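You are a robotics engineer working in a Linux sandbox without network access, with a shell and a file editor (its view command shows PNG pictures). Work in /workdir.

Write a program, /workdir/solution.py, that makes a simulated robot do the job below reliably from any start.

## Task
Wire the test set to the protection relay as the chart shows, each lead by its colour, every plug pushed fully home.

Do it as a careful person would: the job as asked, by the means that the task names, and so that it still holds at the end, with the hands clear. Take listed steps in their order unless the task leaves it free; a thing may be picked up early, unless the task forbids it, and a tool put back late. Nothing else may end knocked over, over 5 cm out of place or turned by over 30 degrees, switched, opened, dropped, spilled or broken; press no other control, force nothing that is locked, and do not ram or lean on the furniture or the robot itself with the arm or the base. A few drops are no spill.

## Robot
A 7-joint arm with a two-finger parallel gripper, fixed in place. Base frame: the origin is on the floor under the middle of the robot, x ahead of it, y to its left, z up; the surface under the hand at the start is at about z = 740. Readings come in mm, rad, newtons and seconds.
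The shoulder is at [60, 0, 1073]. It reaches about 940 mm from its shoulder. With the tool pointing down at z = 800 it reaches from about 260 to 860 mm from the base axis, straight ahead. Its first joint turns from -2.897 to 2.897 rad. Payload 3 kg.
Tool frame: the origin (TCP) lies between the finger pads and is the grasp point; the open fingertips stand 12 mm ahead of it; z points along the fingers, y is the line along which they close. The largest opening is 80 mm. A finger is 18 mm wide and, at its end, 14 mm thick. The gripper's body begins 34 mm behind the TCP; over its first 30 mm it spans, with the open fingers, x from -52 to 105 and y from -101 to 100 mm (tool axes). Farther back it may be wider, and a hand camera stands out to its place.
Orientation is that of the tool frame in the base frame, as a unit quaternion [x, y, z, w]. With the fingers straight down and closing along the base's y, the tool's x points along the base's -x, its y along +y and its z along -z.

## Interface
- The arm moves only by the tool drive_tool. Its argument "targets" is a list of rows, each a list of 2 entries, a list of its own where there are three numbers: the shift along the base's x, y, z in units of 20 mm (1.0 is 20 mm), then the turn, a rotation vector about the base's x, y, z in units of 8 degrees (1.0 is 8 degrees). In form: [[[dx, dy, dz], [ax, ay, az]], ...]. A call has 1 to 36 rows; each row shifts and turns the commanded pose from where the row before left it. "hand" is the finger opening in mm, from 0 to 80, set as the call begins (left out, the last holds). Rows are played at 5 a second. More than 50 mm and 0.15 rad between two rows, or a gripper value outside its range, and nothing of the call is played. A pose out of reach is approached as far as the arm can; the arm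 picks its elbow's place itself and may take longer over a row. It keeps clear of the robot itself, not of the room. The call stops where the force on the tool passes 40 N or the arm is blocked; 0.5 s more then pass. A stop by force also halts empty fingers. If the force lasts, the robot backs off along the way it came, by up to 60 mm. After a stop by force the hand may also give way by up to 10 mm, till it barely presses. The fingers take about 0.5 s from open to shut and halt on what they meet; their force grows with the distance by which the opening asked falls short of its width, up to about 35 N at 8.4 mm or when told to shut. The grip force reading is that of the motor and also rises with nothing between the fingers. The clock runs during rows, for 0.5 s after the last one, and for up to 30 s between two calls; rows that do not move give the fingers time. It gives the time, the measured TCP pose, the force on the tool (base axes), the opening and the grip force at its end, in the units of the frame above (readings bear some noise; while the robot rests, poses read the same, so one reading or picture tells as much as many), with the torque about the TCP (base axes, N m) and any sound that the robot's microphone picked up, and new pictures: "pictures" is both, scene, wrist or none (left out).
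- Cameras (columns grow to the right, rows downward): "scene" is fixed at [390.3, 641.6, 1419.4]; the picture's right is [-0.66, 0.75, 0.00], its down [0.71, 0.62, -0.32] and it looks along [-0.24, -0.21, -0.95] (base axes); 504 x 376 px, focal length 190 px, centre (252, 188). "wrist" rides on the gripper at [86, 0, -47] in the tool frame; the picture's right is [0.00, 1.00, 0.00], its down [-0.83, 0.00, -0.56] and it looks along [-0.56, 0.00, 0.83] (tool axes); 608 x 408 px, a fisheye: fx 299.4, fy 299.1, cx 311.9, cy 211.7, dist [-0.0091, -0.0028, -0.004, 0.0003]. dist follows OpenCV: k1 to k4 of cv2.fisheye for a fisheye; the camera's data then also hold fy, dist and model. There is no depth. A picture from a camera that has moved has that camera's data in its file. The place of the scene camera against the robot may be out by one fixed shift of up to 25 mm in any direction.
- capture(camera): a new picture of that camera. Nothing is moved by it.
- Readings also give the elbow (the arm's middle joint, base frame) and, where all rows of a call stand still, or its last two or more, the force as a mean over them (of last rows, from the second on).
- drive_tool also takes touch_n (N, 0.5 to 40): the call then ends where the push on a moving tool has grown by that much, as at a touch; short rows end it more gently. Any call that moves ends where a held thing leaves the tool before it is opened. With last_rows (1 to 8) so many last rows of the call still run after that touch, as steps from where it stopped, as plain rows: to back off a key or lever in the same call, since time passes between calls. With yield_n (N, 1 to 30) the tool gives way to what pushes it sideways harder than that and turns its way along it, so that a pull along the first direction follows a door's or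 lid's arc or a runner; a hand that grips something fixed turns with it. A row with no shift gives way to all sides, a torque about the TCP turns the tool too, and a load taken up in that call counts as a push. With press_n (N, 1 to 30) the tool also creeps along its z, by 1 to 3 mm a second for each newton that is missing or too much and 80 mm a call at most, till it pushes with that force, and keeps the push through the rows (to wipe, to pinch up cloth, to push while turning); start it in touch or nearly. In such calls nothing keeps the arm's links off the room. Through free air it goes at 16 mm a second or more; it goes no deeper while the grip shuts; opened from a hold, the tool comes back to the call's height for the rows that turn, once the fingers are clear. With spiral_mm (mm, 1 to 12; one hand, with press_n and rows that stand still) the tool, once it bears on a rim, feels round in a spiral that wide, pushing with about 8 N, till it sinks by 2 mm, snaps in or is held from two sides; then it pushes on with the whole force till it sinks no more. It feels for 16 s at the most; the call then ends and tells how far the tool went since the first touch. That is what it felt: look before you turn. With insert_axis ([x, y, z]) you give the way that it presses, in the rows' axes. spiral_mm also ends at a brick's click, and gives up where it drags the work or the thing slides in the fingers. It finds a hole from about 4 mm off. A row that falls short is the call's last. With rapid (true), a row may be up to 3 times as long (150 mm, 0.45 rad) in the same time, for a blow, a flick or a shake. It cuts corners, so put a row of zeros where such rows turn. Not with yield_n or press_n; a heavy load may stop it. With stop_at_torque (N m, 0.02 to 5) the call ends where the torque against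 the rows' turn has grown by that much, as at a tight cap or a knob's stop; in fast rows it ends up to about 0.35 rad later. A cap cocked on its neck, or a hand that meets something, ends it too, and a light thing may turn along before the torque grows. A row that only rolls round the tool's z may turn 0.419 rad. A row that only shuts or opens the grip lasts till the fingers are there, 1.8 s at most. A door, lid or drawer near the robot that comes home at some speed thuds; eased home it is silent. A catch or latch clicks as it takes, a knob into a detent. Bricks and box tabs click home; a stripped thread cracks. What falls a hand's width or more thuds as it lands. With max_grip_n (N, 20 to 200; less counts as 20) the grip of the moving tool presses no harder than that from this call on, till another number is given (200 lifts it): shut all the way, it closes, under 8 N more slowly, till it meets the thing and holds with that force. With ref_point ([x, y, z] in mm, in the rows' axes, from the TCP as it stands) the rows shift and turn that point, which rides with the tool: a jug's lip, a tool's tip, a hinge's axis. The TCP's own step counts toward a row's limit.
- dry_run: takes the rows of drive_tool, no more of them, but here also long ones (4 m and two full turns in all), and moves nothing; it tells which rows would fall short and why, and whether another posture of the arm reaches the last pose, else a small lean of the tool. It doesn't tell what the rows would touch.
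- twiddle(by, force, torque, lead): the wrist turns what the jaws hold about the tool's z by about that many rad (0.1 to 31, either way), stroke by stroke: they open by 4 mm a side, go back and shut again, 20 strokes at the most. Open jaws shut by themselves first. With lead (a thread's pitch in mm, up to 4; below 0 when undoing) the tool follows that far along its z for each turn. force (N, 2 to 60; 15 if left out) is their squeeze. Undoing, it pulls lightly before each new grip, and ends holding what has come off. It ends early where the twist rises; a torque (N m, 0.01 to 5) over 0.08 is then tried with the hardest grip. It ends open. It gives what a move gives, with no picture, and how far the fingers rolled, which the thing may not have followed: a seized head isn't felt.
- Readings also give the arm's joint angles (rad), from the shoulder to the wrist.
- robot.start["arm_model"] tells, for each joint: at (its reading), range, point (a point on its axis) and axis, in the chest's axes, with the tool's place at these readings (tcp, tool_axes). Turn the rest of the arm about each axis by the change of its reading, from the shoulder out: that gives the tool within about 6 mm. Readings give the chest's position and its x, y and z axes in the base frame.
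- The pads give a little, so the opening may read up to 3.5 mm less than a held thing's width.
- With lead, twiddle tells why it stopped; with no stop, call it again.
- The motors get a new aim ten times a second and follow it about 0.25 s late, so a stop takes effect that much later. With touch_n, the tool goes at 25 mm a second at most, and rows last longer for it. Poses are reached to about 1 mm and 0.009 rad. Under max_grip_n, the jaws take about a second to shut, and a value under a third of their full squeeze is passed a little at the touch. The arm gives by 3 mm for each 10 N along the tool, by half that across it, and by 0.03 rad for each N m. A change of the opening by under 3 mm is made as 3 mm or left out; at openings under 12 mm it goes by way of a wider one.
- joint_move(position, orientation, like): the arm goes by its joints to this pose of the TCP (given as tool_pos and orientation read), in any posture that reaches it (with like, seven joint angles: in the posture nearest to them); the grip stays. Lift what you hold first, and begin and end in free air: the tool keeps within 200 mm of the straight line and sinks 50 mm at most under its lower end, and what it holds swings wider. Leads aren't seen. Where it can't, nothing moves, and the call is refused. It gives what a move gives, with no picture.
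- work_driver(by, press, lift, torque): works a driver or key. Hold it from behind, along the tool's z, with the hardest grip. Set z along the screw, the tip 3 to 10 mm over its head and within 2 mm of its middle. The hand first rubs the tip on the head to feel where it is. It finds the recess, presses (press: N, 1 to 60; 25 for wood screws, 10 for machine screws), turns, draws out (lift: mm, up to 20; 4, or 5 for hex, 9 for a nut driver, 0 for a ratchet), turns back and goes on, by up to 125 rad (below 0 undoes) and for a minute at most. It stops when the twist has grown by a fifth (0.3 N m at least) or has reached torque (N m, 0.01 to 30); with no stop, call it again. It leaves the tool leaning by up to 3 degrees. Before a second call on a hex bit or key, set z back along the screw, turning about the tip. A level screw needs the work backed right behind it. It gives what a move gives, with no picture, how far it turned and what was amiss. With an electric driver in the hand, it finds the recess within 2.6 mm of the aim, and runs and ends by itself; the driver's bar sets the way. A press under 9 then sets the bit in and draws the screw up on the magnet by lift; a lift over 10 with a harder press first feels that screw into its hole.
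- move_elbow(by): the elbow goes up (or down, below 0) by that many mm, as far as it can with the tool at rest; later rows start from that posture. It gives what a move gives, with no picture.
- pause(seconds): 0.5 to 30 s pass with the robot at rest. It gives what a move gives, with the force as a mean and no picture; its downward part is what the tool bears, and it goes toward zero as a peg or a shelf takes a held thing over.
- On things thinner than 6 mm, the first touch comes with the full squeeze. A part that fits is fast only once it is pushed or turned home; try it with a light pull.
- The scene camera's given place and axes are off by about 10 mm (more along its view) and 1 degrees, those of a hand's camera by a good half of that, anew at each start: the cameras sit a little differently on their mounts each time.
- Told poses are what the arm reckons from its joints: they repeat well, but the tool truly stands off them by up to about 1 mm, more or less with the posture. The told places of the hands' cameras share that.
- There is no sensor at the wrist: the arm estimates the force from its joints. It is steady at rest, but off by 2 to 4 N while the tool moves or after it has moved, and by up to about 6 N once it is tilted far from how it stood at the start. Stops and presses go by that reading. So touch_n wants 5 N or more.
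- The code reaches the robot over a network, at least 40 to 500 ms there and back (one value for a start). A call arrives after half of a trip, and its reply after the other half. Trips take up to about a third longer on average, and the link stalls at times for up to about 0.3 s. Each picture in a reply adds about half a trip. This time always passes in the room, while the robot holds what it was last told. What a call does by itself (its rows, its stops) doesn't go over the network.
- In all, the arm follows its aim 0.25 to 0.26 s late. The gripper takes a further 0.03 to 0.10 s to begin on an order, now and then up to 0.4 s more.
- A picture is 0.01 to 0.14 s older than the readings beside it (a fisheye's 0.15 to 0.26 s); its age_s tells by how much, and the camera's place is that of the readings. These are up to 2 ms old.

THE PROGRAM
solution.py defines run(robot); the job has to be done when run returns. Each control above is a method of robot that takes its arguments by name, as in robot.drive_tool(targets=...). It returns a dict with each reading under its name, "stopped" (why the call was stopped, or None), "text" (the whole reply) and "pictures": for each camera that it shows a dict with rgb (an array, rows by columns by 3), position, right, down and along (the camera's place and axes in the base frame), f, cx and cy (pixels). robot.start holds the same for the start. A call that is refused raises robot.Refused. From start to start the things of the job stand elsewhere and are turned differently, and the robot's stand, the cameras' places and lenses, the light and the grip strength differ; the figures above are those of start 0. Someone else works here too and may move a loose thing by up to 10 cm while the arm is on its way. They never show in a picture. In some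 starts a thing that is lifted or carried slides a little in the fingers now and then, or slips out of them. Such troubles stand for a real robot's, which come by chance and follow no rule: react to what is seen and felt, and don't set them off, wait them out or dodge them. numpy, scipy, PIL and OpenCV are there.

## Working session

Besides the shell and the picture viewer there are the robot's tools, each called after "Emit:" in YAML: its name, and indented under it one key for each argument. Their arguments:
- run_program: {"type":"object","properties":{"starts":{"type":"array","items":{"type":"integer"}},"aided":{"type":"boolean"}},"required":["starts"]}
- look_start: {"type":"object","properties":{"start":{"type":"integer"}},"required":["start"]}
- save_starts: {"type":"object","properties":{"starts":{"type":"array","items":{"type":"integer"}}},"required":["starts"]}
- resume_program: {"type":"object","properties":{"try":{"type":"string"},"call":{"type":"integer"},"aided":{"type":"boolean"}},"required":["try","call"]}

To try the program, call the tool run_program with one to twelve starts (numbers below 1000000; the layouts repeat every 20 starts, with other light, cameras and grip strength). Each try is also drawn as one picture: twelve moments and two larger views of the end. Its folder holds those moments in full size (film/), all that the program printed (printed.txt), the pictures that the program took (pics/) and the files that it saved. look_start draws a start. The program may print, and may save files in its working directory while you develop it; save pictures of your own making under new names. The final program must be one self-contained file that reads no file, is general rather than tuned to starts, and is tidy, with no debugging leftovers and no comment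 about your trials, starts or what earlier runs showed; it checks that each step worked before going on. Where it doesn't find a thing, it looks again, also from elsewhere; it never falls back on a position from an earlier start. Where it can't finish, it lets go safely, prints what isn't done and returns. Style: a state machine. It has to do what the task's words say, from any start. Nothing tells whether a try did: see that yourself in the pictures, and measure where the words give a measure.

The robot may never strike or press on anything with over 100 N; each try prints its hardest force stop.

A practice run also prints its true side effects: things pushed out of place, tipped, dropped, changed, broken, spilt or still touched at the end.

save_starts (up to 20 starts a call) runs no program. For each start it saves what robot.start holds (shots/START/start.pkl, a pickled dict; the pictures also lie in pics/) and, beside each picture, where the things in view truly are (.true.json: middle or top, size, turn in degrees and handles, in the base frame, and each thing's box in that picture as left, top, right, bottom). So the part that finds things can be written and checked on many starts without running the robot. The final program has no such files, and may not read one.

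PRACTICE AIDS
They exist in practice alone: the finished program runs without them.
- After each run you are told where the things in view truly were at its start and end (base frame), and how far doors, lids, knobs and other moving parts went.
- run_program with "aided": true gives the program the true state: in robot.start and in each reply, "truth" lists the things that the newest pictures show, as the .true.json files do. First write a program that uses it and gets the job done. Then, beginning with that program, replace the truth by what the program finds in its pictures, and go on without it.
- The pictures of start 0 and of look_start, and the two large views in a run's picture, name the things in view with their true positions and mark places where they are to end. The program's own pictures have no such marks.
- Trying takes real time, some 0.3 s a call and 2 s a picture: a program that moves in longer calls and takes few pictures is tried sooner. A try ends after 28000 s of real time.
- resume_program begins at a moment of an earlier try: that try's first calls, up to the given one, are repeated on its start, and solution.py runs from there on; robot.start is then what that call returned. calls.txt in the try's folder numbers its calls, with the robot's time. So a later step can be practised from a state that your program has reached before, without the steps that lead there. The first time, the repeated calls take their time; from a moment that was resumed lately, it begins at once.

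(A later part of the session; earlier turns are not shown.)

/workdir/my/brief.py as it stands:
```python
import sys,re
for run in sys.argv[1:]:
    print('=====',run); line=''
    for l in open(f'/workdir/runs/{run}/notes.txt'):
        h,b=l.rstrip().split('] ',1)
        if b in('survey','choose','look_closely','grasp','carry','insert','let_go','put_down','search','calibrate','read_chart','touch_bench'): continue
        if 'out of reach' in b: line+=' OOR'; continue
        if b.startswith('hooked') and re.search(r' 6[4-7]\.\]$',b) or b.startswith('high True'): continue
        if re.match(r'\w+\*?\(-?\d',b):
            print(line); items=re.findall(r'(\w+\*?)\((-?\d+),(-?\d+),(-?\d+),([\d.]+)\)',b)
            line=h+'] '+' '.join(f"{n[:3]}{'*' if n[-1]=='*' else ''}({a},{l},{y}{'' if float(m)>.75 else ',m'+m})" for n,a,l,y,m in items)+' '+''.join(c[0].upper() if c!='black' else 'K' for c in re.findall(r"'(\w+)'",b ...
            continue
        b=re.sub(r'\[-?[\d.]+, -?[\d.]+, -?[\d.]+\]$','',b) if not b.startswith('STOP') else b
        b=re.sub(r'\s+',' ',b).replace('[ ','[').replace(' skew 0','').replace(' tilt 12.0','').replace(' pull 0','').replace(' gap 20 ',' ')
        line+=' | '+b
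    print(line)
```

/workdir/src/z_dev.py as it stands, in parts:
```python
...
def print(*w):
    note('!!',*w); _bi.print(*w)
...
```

```bash
cd /workdir; grep -H -A1 "\] top" runs/015_*/notes.txt | grep -v "top\|^--" | cut -c1-100; python3 my/brief.py 015_start32 015_start39 | cut -c1-620 | grep -v "^ | \[.*chart" | sed 's/touch \[[^]]*\] //; s/| gap 1[12]\.[0-9] //g'
```

```text
runs/015_start23/notes.txt-[249 877s] 0 [-0.5  0.   0. ] 0.0
runs/015_start23/notes.txt-[250 880s] 1 [0. 1. 0.] 0.1
runs/015_start25/notes.txt-[266 917s] 0 [-0.   0.5  0. ] 0.0
runs/015_start25/notes.txt-[267 920s] 1 [ 1.5 -0.5  0. ] 0.6
runs/015_start26/notes.txt-[267 928s] 0 [-0.5 -0.   0. ] 0.1
runs/015_start26/notes.txt-[268 931s] 1 [-0.5 -0.   0. ] 0.1
runs/015_start27/notes.txt-[116 389s] 0 [0. 0. 0.] 0.6
runs/015_start27/notes.txt-[117 392s] 1 [0.5 0.5 0. ] 0.0
runs/015_start27/notes.txt-[408 1360s] 0 [0.5 0.  0. ] 0.5
runs/015_start27/notes.txt-[409 1363s] 1 [ 2.  -0.5  0. ] 0.7
runs/015_start28/notes.txt-[285 1126s] 0 [-0.5 -0.   0. ] 0.6
runs/015_start28/notes.txt-[286 1129s] 1 [ 2.  -0.5  0. ] 0.5
runs/015_start29/notes.txt-[382 1278s] 0 [0.5 0.  0. ] 0.0
runs/015_start29/notes.txt-[383 1281s] 1 [-0.5  0.5  0. ] -0.2
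runs/015_start30/notes.txt-[433 1336s] 0 [0. 0. 0.] 0.1
runs/015_start30/notes.txt-[434 1339s] 1 [ 2.6 -2.   0. ] 1.3
runs/015_start32/notes.txt-[257 874s] 0 [ 0.  -0.5  0. ] 0.0
runs/015_start32/notes.txt-[258 878s] 1 [0.5 0.5 0. ] -0.1
runs/015_start34/notes.txt-[227 791s] 0 [0.5 0.  0. ] 0.0
runs/015_start34/notes.txt-[229 795s] 1 [ 0.  -0.5  0. ] 0.0
runs/015_start35/notes.txt-[404 1381s] 0 [-1.   0.5  0. ] -0.2
runs/015_start35/notes.txt-[405 1384s] 1 [-0.5  0.5  0. ] -0.1
runs/015_start35/notes.txt-[431 1460s] 0 [-1.5 -0.   0. ] 0.0
runs/015_start35/notes.txt-[432 1463s] 1 [0.  0.5 0. ] -0.1
runs/015_start36/notes.txt-[243 830s] 0 [0. 0. 0.] -0.1
runs/015_start36/notes.txt-[244 833s] 1 [ 21.2 -12.3   0. ] 8.7
runs/015_start36/notes.txt-[245 835s] 1 [ 20.8 -12.9   0. ] 8.7
runs/015_start39/notes.txt-[190 640s] 0 [0.5 0.  0. ] 0.1
runs/015_start39/notes.txt-[191 643s] 1 [-0.5 -0.5  0. ] 0.0
runs/015_start39/notes.txt-[241 828s] 0 [0.5 0.5 0. ] 0.0
runs/015_start39/notes.txt-[242 831s] 1 [ 2.  -2.5  0. ] 0.9
runs/015_start39/notes.txt-[277 936s] 0 [0. 0. 0.] 0.1
runs/015_start39/notes.txt-[278 939s] 1 [1.7 3.  0. ] -0.9
runs/015_start39/notes.txt-[355 1230s] 0 [0. 0. 0.] 0.0
runs/015_start39/notes.txt-[356 1233s] 1 [ 24.4 -10.5   0. ] 8.4
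runs/015_start39/notes.txt-[357 1235s] 1 [ 24.3 -10.    0. ] 8.4
===== 015_start32
[20 48s] red(-113,-80,1) red(-119,-38,0) yel(-107,248,34) yel(-136,283,33) blu(-95,-142,14) blu(-84,-185,14) bla(-101,145,-10) bla(-90,189,-13) gre(-95,-269,31) gre(-72,-308,32) whi(-66,6,7) whi(-69,50,13) 
     | ['white', 'red', 'black', 'yellow', 'blue', 'green'] [2. 0. 1. 3.2 0. 0. ] [[0, 5], [3, 1]] | white (5, 0) [-68.9 50.2 -38. ] yaw 13 pitch 0 match 0.91 along -10.0 cost 0.3 | short 0.4 gap 20.0  | shut 11.4  | end [1. -0.3 0.1] snap True gap 11.4 
[34 91s] red(-113,-80,1) red(-117,-35,-14) yel(-107,248,33) yel(-136,284,32) blu(-95,-142,14) blu(-84,-185,14) bla(-101,145,-10) bla(-90,189,-13) gre(-94,-269,31) gre(-71,-308,31) whi(-59,7,17) 
     | white (5, 1) [-59. 6.8 -38.1] yaw 17 pitch 1 match 0.90 along -10.0 cost 1.1 | short 0.6 gap 20.2  | shut 11.4  | end [0.6 -0.7 -0.2] snap True gap 11.4 
[51 158s] red(-67,-107,4) red(-89,-118,165) yel(-107,248,33) yel(-136,283,32) blu(-84,-185,14) blu(-95,-142,14) bla(-101,145,-10) bla(-90,189,-13) gre(-95,-269,31) gre(-71,-308,31) 
     | ['black', 'red', 'yellow', 'blue', 'green'] [3.1 0. 1. 0. 0. ] [[0, 5], [3, 1]] | black (3, 0) [-100.9 145.3 -38.9] yaw -10 pitch 0 match 0.89 along -10.0 cost 0.2 | short 0.6 gap 20.0  | shut 11.4  | end [0.9 -0.4 0.2] snap True gap 11.4 
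[65 202s] red(-67,-108,4) red(-93,-117,164) yel(-105,252,35) yel(-135,282,40) blu(-84,-186,14) blu(-95,-142,14) bla(-80,191,-20) gre(-95,-269,31) gre(-71,-308,31) 
     | black (3, 1) [-79.6 191. -38.9] yaw -19 pitch -0 match 0.86 along -10.0 cost 0.3 | short 0.8 gap 20.0  | shut 11.4  | end [0.7 -0.4 -0.1] snap True gap 11.4 
[82 276s] red(-67,-107,4) red(-82,-120,-15) yel(-114,257,28) yel(-135,282,41) blu(-84,-185,14) blu(-95,-142,15) gre(-95,-269,31) gre(-71,-308,31) 
     | ['red', 'yellow', 'blue', 'green'] [3.2 0. 1. 0. ] [[0, 5]] | red (0, 1) [-66.3 -107.4 -39. ] yaw 3 pitch -0 match 0.88 along -76.5 skew -20 tilt 16.0 gap 13 cost 12.8 | short 1.0 gap 13.2  | shut 3.3 | to [-220. -40. -43.] -38 | left [7. -93. 23.] 3.3 
[94 315s] red(-69,-103,2) red(-83,-122,-16) yel(-114,257,28) yel(-135,282,41) blu(-84,-186,14) blu(-95,-142,15) gre(-95,-269,31) gre(-71,-308,31) 
     | ['red', 'yellow', 'blue', 'green'] [3.5 0. 1. 0. ] [[0, 5]] | red (0, 1) [-68.6 -103.1 -39.2] yaw 2 pitch 0 match 0.90 along -186.5 skew -25 tilt 16.0 gap 13 cost 14.1 | short 0.3 gap 13.4  | shut 2.2 | to [-280. 20. -43.] -44 | left [-1. 0. 15.] 2.2 
[107 360s] red(-152,-109,-33) red(-119,-114,-32) yel(-114,258,28) yel(-135,282,41) blu(-95,-142,14) blu(-84,-185,14) gre(-95,-269,31) gre(-72,-307,31) 
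     | ['red', 'yellow', 'blue', 'green'] [3. 0. 1. 0.] [[0, 5]] | red (0, 1) [-152.2 -109.1 -39. ] yaw -33 pitch 0 match 0.90 along -13.0 skew 8 gap 23 cost 5.1 | short 3.7 gap 23.1  | shut 11.4  | end [-1. -0.7 0.3] snap True gap 11.4 
[121 407s] red(-116,-117,-26) yel(-114,258,28) yel(-134,283,41) blu(-95,-142,14) blu(-83,-185,14) gre(-94,-269,31) gre(-71,-308,31) 
     | red (0, 0) [-115.5 -116.5 -37.4] yaw -26 pitch 1 match 0.89 along -106.5 skew -44 tilt 16.0 gap 13 cost 11.1 | short 0.8 gap 13.0  | shut 2.6 | to [-210. 20. -43.] -80 | left [-0. -2. 16.] 2.6  | hooked [8.3 -4.3 -3.6] [-203. 20. 52.] | hooked [6. -1.8 -5.3] [-184. 20. 68.] | hooked [18.2 -3.3 -7.7] [-171. 23. 88.]
[142 458s] red(-198,-94,-70) yel(-114,258,28) yel(-134,282,41) blu(-95,-142,14) blu(-84,-185,14) gre(-95,-269,31) gre(-72,-308,31) 
     | red (0, 0) [-197.6 -93.9 -39.2] yaw -70 pitch 0 match 0.93 along -10.0 cost 0.8 | short 1.2 gap 20.2  | shut 11.7  | end [-0.3 -0.4 -0.5] snap True gap 11.7 
[160 532s] yel(-114,257,28) yel(-135,282,41) blu(-95,-142,15) blu(-84,-186,14) gre(-95,-269,31) gre(-71,-308,31) 
     | ['yellow', 'blue', 'green'] [0. 1. 0.] [] | yellow (1, 0) [-114. 257.7 -40. ] yaw 28 pitch -1 match 0.87 along -1.0 gap 17 cost 3.3 | short 1.1 gap 17.4  | shut 11.7  | end [0.8 -0.2 -0.3] snap True gap 11.7 
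[175 576s] yel(-123,298,34) blu(-95,-142,14) blu(-84,-186,14) gre(-95,-269,31) gre(-72,-308,31) 
     | yellow (1, 1) [-123.1 297.6 -40.4] yaw 34 pitch -1 match 0.87 along -10.0 cost 0.5 | short 0.6 gap 20.0  | shut 11.4  | end [0.6 -0.3 -0.1] snap True gap 11.4 
[192 651s] blu(-95,-142,14) blu(-84,-186,14) gre(-94,-269,31) gre(-71,-309,31) 
     | ['blue', 'green'] [1. 0.] [] | blue (2, 1) [-83.4 -185.7 -39.9] yaw 14 pitch 0 match 0.92 along -10.0 cost 0.3 | short 1.0 gap 20.0  | shut 11.4  | end [0.8 -0.3 -0.3] snap True gap 11.4 
[208 694s] blu(-82,-131,13) gre(-95,-269,31) gre(-71,-308,31) 
     | blue (2, 0) [-82.3 -130.4 -38.5] yaw 13 pitch 1 match 0.90 along -13.0 skew 8 gap 23 cost 2.1 pull 35 | short 0.4 gap 23.3  | shut 11.4  | end [-0.5 -0.2 -0.4] snap True gap 11.4 
[225 762s] gre(-94,-269,31) gre(-71,-308,31) 
     | ['green'] [0.] [] | green (4, 1) [-94.9 -268.8 -39.4] yaw 31 pitch -0 match 0.92 along -10.0 cost 0.4 | short 0.4 gap 19.6  | shut 11.4  | end [1. -0.7 -0.3] snap True gap 11.4 
[241 805s] gre(-68,-308,14) 
     | green (4, 0) [-67.5 -308.9 -40.5] yaw 14 pitch 0 match 0.90 along -10.0 cost 0.3 | short 1.1 gap 20.0  | shut 11.7  | end [1.4 -0.4 -0.2] snap True gap 11.7  | relocate | top 0.99 | 0 [0. -0.5 0. ] 0.0 | top 0.99 | 1 [0.5 0.5 0. ] -0.1 | inspect | (0, 0) -0.4 0.91 | (1, 0) -0.6 0.87 | (2, 0) -0.5 0.86 | (3, 0) -0.5 0.84 | (4, 0) -0.6 0.87 | (5, 0) 1.6 0.89 | (0, 1) 0.6 0.92 | (1, 1) 0.1 0.87 | (2, 1) 0.0 0.9 | (3, 1) 0.7 0.85 | (4, 1) 0.1 0.92 | (5, 1) -0.5 0.82 | press | pressed (5, 0) False [1.5 -0. 0. ] | press | review | finish | !! All six leads are wired as the chart 
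===== 015_start39
[19 51s] red(-109,-37,-5) red(-114,-82,-6) yel(-67,301,-15) yel(-78,257,-15) blu(-133,-174,-1) blu(-133,-129,-1) bla(-112,150,12) bla(-121,194,12) gre(-54,-129,6) gre(-50,-173,5) whi(-65,53,6) whi(-60,8,6) 
     | ['white', 'red', 'green', 'black', 'yellow', 'blue'] [2. 0.3 3.6 2.7 3.8 0. ] [[4, 2]] | white (5, 0) [-64.6 52.9 -38.4] yaw 6 pitch 0 match 0.90 along -10.0 cost 0.2 | short 0.7 gap 19.9  | shut 11.8  | end [1.3 0.7 -0.7] snap True gap 11.8 
[35 100s] red(-109,-37,-5) red(-113,-82,-6) yel(-66,301,-15) yel(-78,258,-15) blu(-132,-130,-1) blu(-132,-175,-1) bla(-112,150,12) bla(-121,194,12) gre(-54,-129,6) gre(-49,-174,6) whi(-59,8,8) 
     | white (5, 1) [-58.8 7.5 -38.9] yaw 8 pitch 0 match 0.89 along -10.0 cost 1.4 | short 0.8 gap 19.8  | shut 11.6  | end [0.6 0.3 -0.1] snap True gap 11.6 
[52 172s] red(-110,-37,-5) red(-114,-82,-5) yel(-67,301,-15) yel(-78,257,-15) blu(-133,-129,-1) blu(-133,-174,-1) bla(-112,150,12) bla(-121,194,12) gre(-54,-129,6) gre(-50,-173,6) 
     | ['red', 'green', 'black', 'yellow', 'blue'] [2. 0.3 3.6 2.7 3.8] [[0, 5], [4, 2]] | red (0, 1) [-109. -37.1 -39.7] yaw -5 pitch 0 match 0.91 along -10.0 cost 0.2 | short 0.7 gap 19.9  | shut 11.8  | end [0.9 0.6 -0.4] snap True gap 11.8 
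[69 222s] red(-88,-96,4) yel(-67,301,-15) yel(-78,257,-15) blu(-132,-129,-1) blu(-133,-175,-1) bla(-112,150,12) bla(-121,194,12) gre(-54,-129,6) gre(-50,-174,5) 
     | red (0, 0) [-87.4 -95.7 -39.9] yaw 4 pitch 0 match 0.91 along -10.0 cost 0.2 | short 1.2 gap 20.1  | shut 11.6  | end [0.7 0.7 -0.1] snap True gap 11.6 
[86 299s] yel(-67,301,-15) yel(-78,257,-15) blu(-133,-129,-1) blu(-133,-174,-1) bla(-121,193,12) bla(-112,150,12) gre(-54,-129,6) gre(-50,-174,5) 
     | ['green', 'black', 'yellow', 'blue'] [0.3 3.6 2.7 3.8] [[4, 2]] | green (4, 1) [-49.5 -173.6 -39.7] yaw 5 pitch 0 match 0.91 along -96.5 skew 33 tilt 16.0 gap 13 cost 10.9 | short 0.5 gap 12.5  | shut 3.2 | to [-220. -280. -43.] 47 | left [-1. -0. 15.] 3.2 
[98 342s] yel(-67,301,-15) yel(-78,257,-15) blu(-133,-129,-1) blu(-166,-215,-14) bla(-112,150,12) bla(-121,194,12) gre(-135,-241,11) gre(-130,-212,-5) 
     | ['black', 'yellow', 'blue', 'green'] [0.3 1. 2.7 0. ] [] | black (3, 0) [-121. 193.5 -39.2] yaw 12 pitch 0 match 0.90 along -10.0 skew -8 gap 23 cost 1.2 pull 19 | short 0.3 gap 22.8  | shut 11.6  | end [0.1 0.5 -0.2] snap True gap 11.6 
[115 396s] yel(-67,301,-15) yel(-78,257,-15) blu(-132,-129,-1) blu(-166,-216,-14) bla(-88,149,37) gre(-135,-241,11) gre(-130,-212,-5) 
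     | black (3, 1) [-86.9 149.6 -39.9] yaw 38 pitch 0 match 0.87 along -4.0 skew -8 gap 23 cost 5.2 | short 11.8 gap 23.2  | !! black lead: the hand met something on its way down
[123 425s] yel(-66,301,-15) yel(-78,258,-15) blu(-132,-129,-1) blu(-165,-215,-14) bla(-78,148,36) gre(-135,-241,11) gre(-130,-212,-5) 
     | black (3, 1) [-77.6 147.8 -39.3] yaw 37 pitch 0 match 0.87 along -4.0 skew -25 gap 31 cost 6.7 | short 8.9 gap 30.4  | !! black lead: the hand met something on its way down
[132 454s] yel(-67,301,-15) yel(-78,258,-15) blu(-133,-129,-1) blu(-166,-215,-14) bla(-42,153,31) gre(-135,-241,11) gre(-130,-212,-5) 
     | black (3, 1) [-41.7 152.5 -40. ] yaw 31 pitch 1 match 0.84 along -166.5 skew -42 tilt 16.0 gap 13 cost 11.6 | short 0.8 gap 12.5  | shut 2.7 | to [-240. 150. -43.] -24 | left [-0. 0. 15.] 2.7  OOR | hooked [1.2 -1.3 2.2] [-243. 152. 116.]
[148 504s] yel(-67,301,-15) yel(-78,258,-15) blu(-133,-129,-1) blu(-166,-215,-14) bla(-55,118,7) gre(-135,-241,11) gre(-130,-212,-5) 
     | black (3, 1) [-54.4 118. -39.3] yaw 7 pitch 0 match 0.87 along -1.0 skew -8 gap 23 cost 3.1 pull 15 | short 0.3 gap 23.4  | shut 11.8  | end [-0.3 0.6 -0.6] snap True gap 11.6  | hooked [0.4 0.2 -3.9] [-17. -81. 152.] | hooked [1.5 -1.2 -1.9] [-15. -62. 147.] | hooked [0.6 3.4 -2.5] [-10. -104. 158.]
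[173 589s] yel(-67,301,-15) yel(-78,258,-15) blu(-133,-129,-1) blu(-166,-215,-14) gre(-135,-241,11) gre(-130,-212,-5) 
     | ['yellow', 'blue', 'green'] [0.3 1. 0. ] [] | yellow (1, 0) [-77.7 257.5 -39.2] yaw -15 pitch -0 match 0.86 along -10.0 cost 0.3 | short 0.6 gap 20.3  | shut 11.8  | end [1.2 0.7 -0.3] snap True gap 11.8  | relocate | top 0.98 | 0 [0.5 0. 0. ] 0.1 | top 0.99 | 1 [-0.5 -0.5 0. ] 0.0
[194 651s] yel(-64,302,-0) blu(-133,-129,-1) blu(-166,-215,-14) gre(-136,-240,11) gre(-130,-212,-5) 
     | yellow (1, 1) [-63.7 301.7 -39.3] yaw -0 pitch 0 match 0.87 along -10.0 cost 0.1 | short 0.5 gap 19.6  | shut 11.6  | end [1.5 0.9 0.1] snap True gap 11.6 
[209 725s] blu(-133,-129,-1) blu(-166,-215,-14) gre(-136,-240,11) gre(-131,-212,-5) 
     | ['blue', 'green'] [1. 0.] [] | blue (2, 1) [-166.1 -215.2 -39.1] yaw -14 pitch 0 match 0.91 along -36.5 tilt 16.0 gap 13 cost 9.0 | short 0.8 gap 12.7  | shut 4.9 | to [-260. -210. -43.] -3 | left [1. 0. 14.] 4.9 
[221 764s] blu(-133,-129,-2) blu(-224,-213,-4) gre(-142,-246,12) gre(-188,-192,27) 
     | ['blue', 'green'] [1. 0.] [] | blue (2, 1) [-223.7 -213. -40.4] yaw -4 pitch 0 match 0.91 along -13.0 cost 1.7 pull 40 | short 0.4 gap 20.3  | shut 11.6  | end [5.5 -1.4 -0.2] snap True gap 11.6  | relocate | top 0.98 | 0 [0.5 0.5 0. ] 0.0 | top 0.99 | 1 [2. -2.5 0. ] 0.9
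[251 860s] blu(-111,-101,27) gre(-74,-179,75) gre(-16,-183,-98,m0.64) 
     | blue (2, 0) [-111.4 -100.9 -38.9] yaw 27 pitch -0 match 0.91 along -7.0 cost 1.8 pull 22 | short 0.6 gap 20.3  | shut 11.6 | high False [-137. -113. 159.]   | end [-1.1 -0.6 0.2] snap True gap 11.6  | hooked [-0.7 -3.9 0.4] [-14. 161. 30.] | hooked [-1.4 -3.1 -3.4] [-19. 154. 43.] | hooked [-2.3 -3.8 -3.7] [-20. 150. 46.] | hooked [0. -2.9 -4.4] [-26. 146. 52.] | hooked [-0.1 -2.1 -4.5] [-27. 143. 52.] | relocate | top 0.99 | 0 [0. 0. 0.] 0.1 | top 0.99 | 1 [1.7 3. 0. ] -0.9
[287 968s] gre(-71,-182,76) gre(-17,-181,-101,m0.66) 
     | ['green'] [6.7] [] | green (4, 1) [-17. -180.6 -19. ] yaw -101 pitch 0 match 0.66 along -196.5 skew 161 tilt 16.0 gap 13 cost 14.6 | short 0.4 gap 12.9  | shut 3.0 | to [-270. -290. -43.] 8 | left [0. 1. 16.] 3.0 
[299 1013s] gre(-123,-214,12) gre(-124,-188,13) 
     | ['green'] [0.] [] | green (4, 1) [-122.9 -214.4 -40. ] yaw 12 pitch 0 match 0.93 along -166.5 skew -8 tilt 16.0 gap 13 cost 15.6 | short 0.6 gap 13.5  | shut 3.0 | to [-320. -290. -43.] -4 | left [0. 0. 14.] 3.0 
[312 1054s] gre(-167,-240,4) gre(-166,-218,4) 
     | ['green'] [0.] [] | green (4, 1) [-166.4 -217.4 -38.2] yaw 4 pitch -4 match 0.89 along -86.5 skew 44 tilt 16.0 gap 13 cost 17.4 | short 3.8 gap 13.7  | shut 3.2 | to [-320. -230. -43.] 16 | left [-0. 1. 15.] 3.0 
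[325 1097s] gre(-236,-272,-12) gre(-236,-230,-23) 
     | ['green'] [0.] [] | green (4, 1) [-236.3 -229.7 -39.6] yaw -23 pitch 0 match 0.91 along -10.0 cost 0.3 | short 1.1 gap 19.6  | shut 11.8  | end [42.2 -12.5 -0.4] snap True gap 11.6 
[340 1156s] gre(-69,-369,-79) 
     | green (4, 0) [-68.5 -370.2 -39.3] yaw -79 pitch -0 match 0.92 along -10.0 cost 0.9 | short 1.0 gap 19.6  | shut 11.6  | end [1.4 0.3 -0.2] snap True gap 11.6  | relocate | top 0.99 | 0 [0. 0. 0.] 0.0 | top 0.98 | 1 [24.4 -10.5 0. ] 8.4 | top 0.99 | 1 [24.3 -10. 0. ] 8.4 | inspect | (0, 0) -0.0 0.92 | (1, 0) -0.5 0.83 | (2, 0) 0.4 0.89 | (3, 0) -3.9 0.6 | (4, 0) -1.0 0.85 | (5, 0) -0.4 0.88 | (0, 1) -1.8 0.86 | (1, 1) -1.3 0.79 | (2, 1) -0.8 0.85 | (3, 1) -2.7 0.75 | (4, 1) -0.5 0.87 | (5, 1) -0.3 0.84 | press | pressed (3, 0) False [1.8 0.4 -0.6] | hooked [-2.8 -7.4 -4.5] [
```

```bash
cd /workdir; sed -n 119,142p runs/015_start32/calls.txt | tr '\n' ';'; grep -n "^\[12[0-9]\|^\[13[0-9]" runs/015_start32/notes.txt | cut -c1-200; cat > solution.py <<'EOF'
import numpy as np
def run(robot):
    S=[[0,0,0],[0,0,0]]
    def p(r,n): print(n,r['tool_pos'],r['finger_gap'],r['contact_force'],r['stopped'])
    print(robot.start['text'])
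    r=robot.drive_tool(targets=[S]*2,pictures='both'); p(r,'still')
    r=robot.drive_tool(targets=[S]*3,hand=40,pictures='both'); p(r,'40')
    r=robot.drive_tool(targets=[S]*3,hand=80,pictures='both'); p(r,'80')
    r=robot.drive_tool(targets=[[[0,0,.5],[0,0,0]]]*6,touch_n=10,pictures='both'); p(r,'up'); print(r['text'])
EOF
```

```text
119 402.5 s drive_tool;120 405.0 s drive_tool;121 407.4 s drive_tool;122 412.0 s drive_tool;123 415.2 s drive_tool;124 419.8 s drive_tool;125 420.9 s drive_tool;126 425.9 s drive_tool;127 427.6 s drive_tool;128 429.6 s drive_tool;129 433.7 s drive_tool;130 434.7 s drive_tool;131 435.8 s drive_tool;132 436.6 s drive_tool;133 437.5 s drive_tool;134 438.2 s drive_tool;135 439.7 s drive_tool;136 443.7 s drive_tool;137 444.4 s drive_tool;138 448.9 s drive_tool;139 452.0 s joint_move;140 453.1 s drive_tool;141 455.6 s drive_tool;142 458.0 s drive_tool;107:[121 407s] choose
108:[121 407s] red(-116,-117,-26,0.89) yellow(-114,258,28,0.87) yellow(-134,283,41,0.82) blue(-95,-142,14,0.92) blue(-83,-185,14,0.91) green(-94,-269,31,0.91) green(-71,-308,31,0.87)
109:[121 407s] look_closely
110:[122 412s] red (0, 0) [-115.5 -116.5  -37.4] yaw -26 pitch 1 match 0.89 along -106.5 skew -44 tilt 16.0 gap 13 cost 11.1 pull 0
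111:[122 412s] grasp
112:[124 420s] short 0.8 gap 13.0 [0.6, 0.1, -0.3]
113:[125 421s] shut 2.6
114:[125 421s] put_down
115:[125 421s] to [-210.   20.  -43.] -80
116:[126 426s] left [-0. -2. 16.] 2.6 [1.9, -10.0, -0.1]
117:[127 428s] let_go
118:[129 434s] hooked [ 8.3 -4.3 -3.6] [-203.   20.   52.]
119:[132 437s] hooked [ 6.  -1.8 -5.3] [-184.   20.   68.]
120:[135 440s] hooked [18.2 -3.3 -7.7] [-171.   23.   88.]
121:[138 449s] survey
```

Emit:
resume_program:
  try: "015_start32"
  call: 129

```text
start 32: the program ran to its end; ended at 441 s after 4 calls; force stops 1, the hardest at 40 N; side effects: rt white is still touched; picture: runs/016_start32/film.png
truly, at the start (base frame, mm): red test lead middle [108.0, -388.0, 743.0]; red plug middle [222.0, -471.0, 746.0], turned -136.0 degrees; red plug middle [196.0, -505.0, 746.0], turned -135.0 degrees; yellow test lead middle [300.0, -229.0, 745.0]; yellow plug middle [442.0, -235.0, 746.0], turned -104.0 degrees; yellow plug middle [436.0, -280.0, 747.0], turned -102.0 degrees; blue test lead middle [32.0, -505.0, 743.0]; blue plug middle [164.0, -560.0, 746.0], turned -122.0 degrees; blue plug middle [141.0, -598.0, 746.0], turned -122.0 degrees; black test lead middle [315.0, -222.0, 743.0]; black plug middle [405.0, -333.0, 746.0], turned -149.0 degrees; black plug middle [366.0, -356.0, 746.0], turned -146.0 degrees; green test lead middle [-70.0, -632.0, 743.0]; green plug middle [73.0, -648.0, 746.0], turned -105.0 degrees; green plug middle [61.0, -691.0, 746.0], turned -105.0 degrees; white test lead middle [189.0, -382.0, 743.0]
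truly, at the end (base frame, mm): red test lead middle [226.0, -403.0, 790.0]; red plug middle [134.0, -445.0, 768.0], turned -65.0 degrees; red plug middle [293.0, -552.0, 785.0], turned -136.0 degrees; yellow plug middle [442.0, -236.0, 746.0], turned -95.0 degrees; yellow plug middle [439.0, -268.0, 746.0], turned -108.0 degrees; blue test lead middle [32.0, -505.0, 743.0]; blue plug middle [164.0, -560.0, 746.0], turned -121.0 degrees; blue plug middle [141.0, -598.0, 746.0], turned -122.0 degrees; black test lead middle [258.0, -422.0, 766.0]; black plug middle [265.0, -579.0, 785.0], turned -136.0 degrees; black plug middle [408.0, -433.0, 785.0], turned -137.0 degrees; green test lead middle [-70.0, -632.0, 743.0]; green plug middle [73.0, -648.0, 746.0], turned -105.0 degrees; green plug middle [61.0, -691.0, 746.0], turned -105.0 degrees; white test lead middle [199.0, -441.0, 796.0]; white plug middle [322.0, -455.0, 746.0], turned -129.0 degrees
t: 433.7
tool_pos: [206.4, -369.1, 838.0]
orientation: [0.879, 0.456, -0.12, 0.074]
contact_force: [2.7, -9.0, -3.6]
ft_torque: [0.01, 0.03, 0.15]
finger_gap: 12.8
grasp_force: 0.0
joint angles: [-0.099, 0.162, -1.103, 2.787, -0.637, 0.136, 1.628]
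elbow: [140.1, -82.0, 1378.9]
joints allow a turn about the tool's z of: [1.745, -5.411]
chest position: [0.1, -0.1, 1072.9]
chest axes: [[1.0, 0.0, 0.0001], [0.0, 1.0, 0.0002], [-0.0001, -0.0002, 1.0]]
stops so far: 1, the hardest at 40 N
stopped in row 7: the force on the tool changed by as much as was asked; the commanded pose now lies on the row's line, as far along as the tool got
still [206.5, -369.1, 838.0] 13.0 [2.9, -8.7, -3.5] None
40 [210.6, -375.1, 837.8] 38.3 [9.5, -16.9, -5.8] None
80 [218.2, -383.7, 838.5] 77.7 [12.1, -19.2, -5.1] None
up [217.1, -382.6, 844.0] 79.6 [0.9, -6.6, -1.6] stopped in row 1: the force on the tool changed by as much as was asked; the commanded pose now lies on the row's line, as far along as the tool got
t: 441.3
tool_pos: [217.1, -382.6, 844.0]
orientation: [0.868, 0.472, -0.112, 0.103]
contact_force: [0.9, -6.6, -1.6]
ft_torque: [0.05, 0.02, 0.24]
finger_gap: 79.6
grasp_force: 0.1
joint angles: [-0.117, 0.187, -1.086, 2.772, -0.616, 0.063, 1.581]
elbow: [147.0, -83.8, 1376.2]
joints allow a turn about the tool's z of: [1.92, -5.411]
chest position: [0.1, -0.0, 1072.9]
chest axes: [[1.0, 0.0, 0.0001], [0.0, 1.0, 0.0001], [-0.0001, -0.0001, 1.0]]
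heard: pop
stops so far: 1, the hardest at 40 N
stopped in row 1: the force on the tool changed by as much as was asked; the commanded pose now lies on the row's line, as far along as the tool got
```

```bash
cd /workdir; ls runs/016_start32/pics; rm -f my/t.png; python3 - <<'EOF'
import cv2,glob,numpy as np
fs=sorted(glob.glob('/workdir/runs/016_start32/pics/*wrist.png'))[-4:]
ims=[cv2.imread(f)[::-1,::-1] for f in fs]
cv2.imwrite('/workdir/my/t.png',np.vstack([np.hstack(ims[:2]),np.hstack(ims[2:])]))
EOF
```

```text
166_scene.json
166_scene.png
166_wrist.json
166_wrist.png
167_scene.json
167_scene.png
167_wrist.json
167_wrist.png
168_scene.json
168_scene.png
168_wrist.json
168_wrist.png
169_scene.json
169_scene.png
169_wrist.json
169_wrist.png
```

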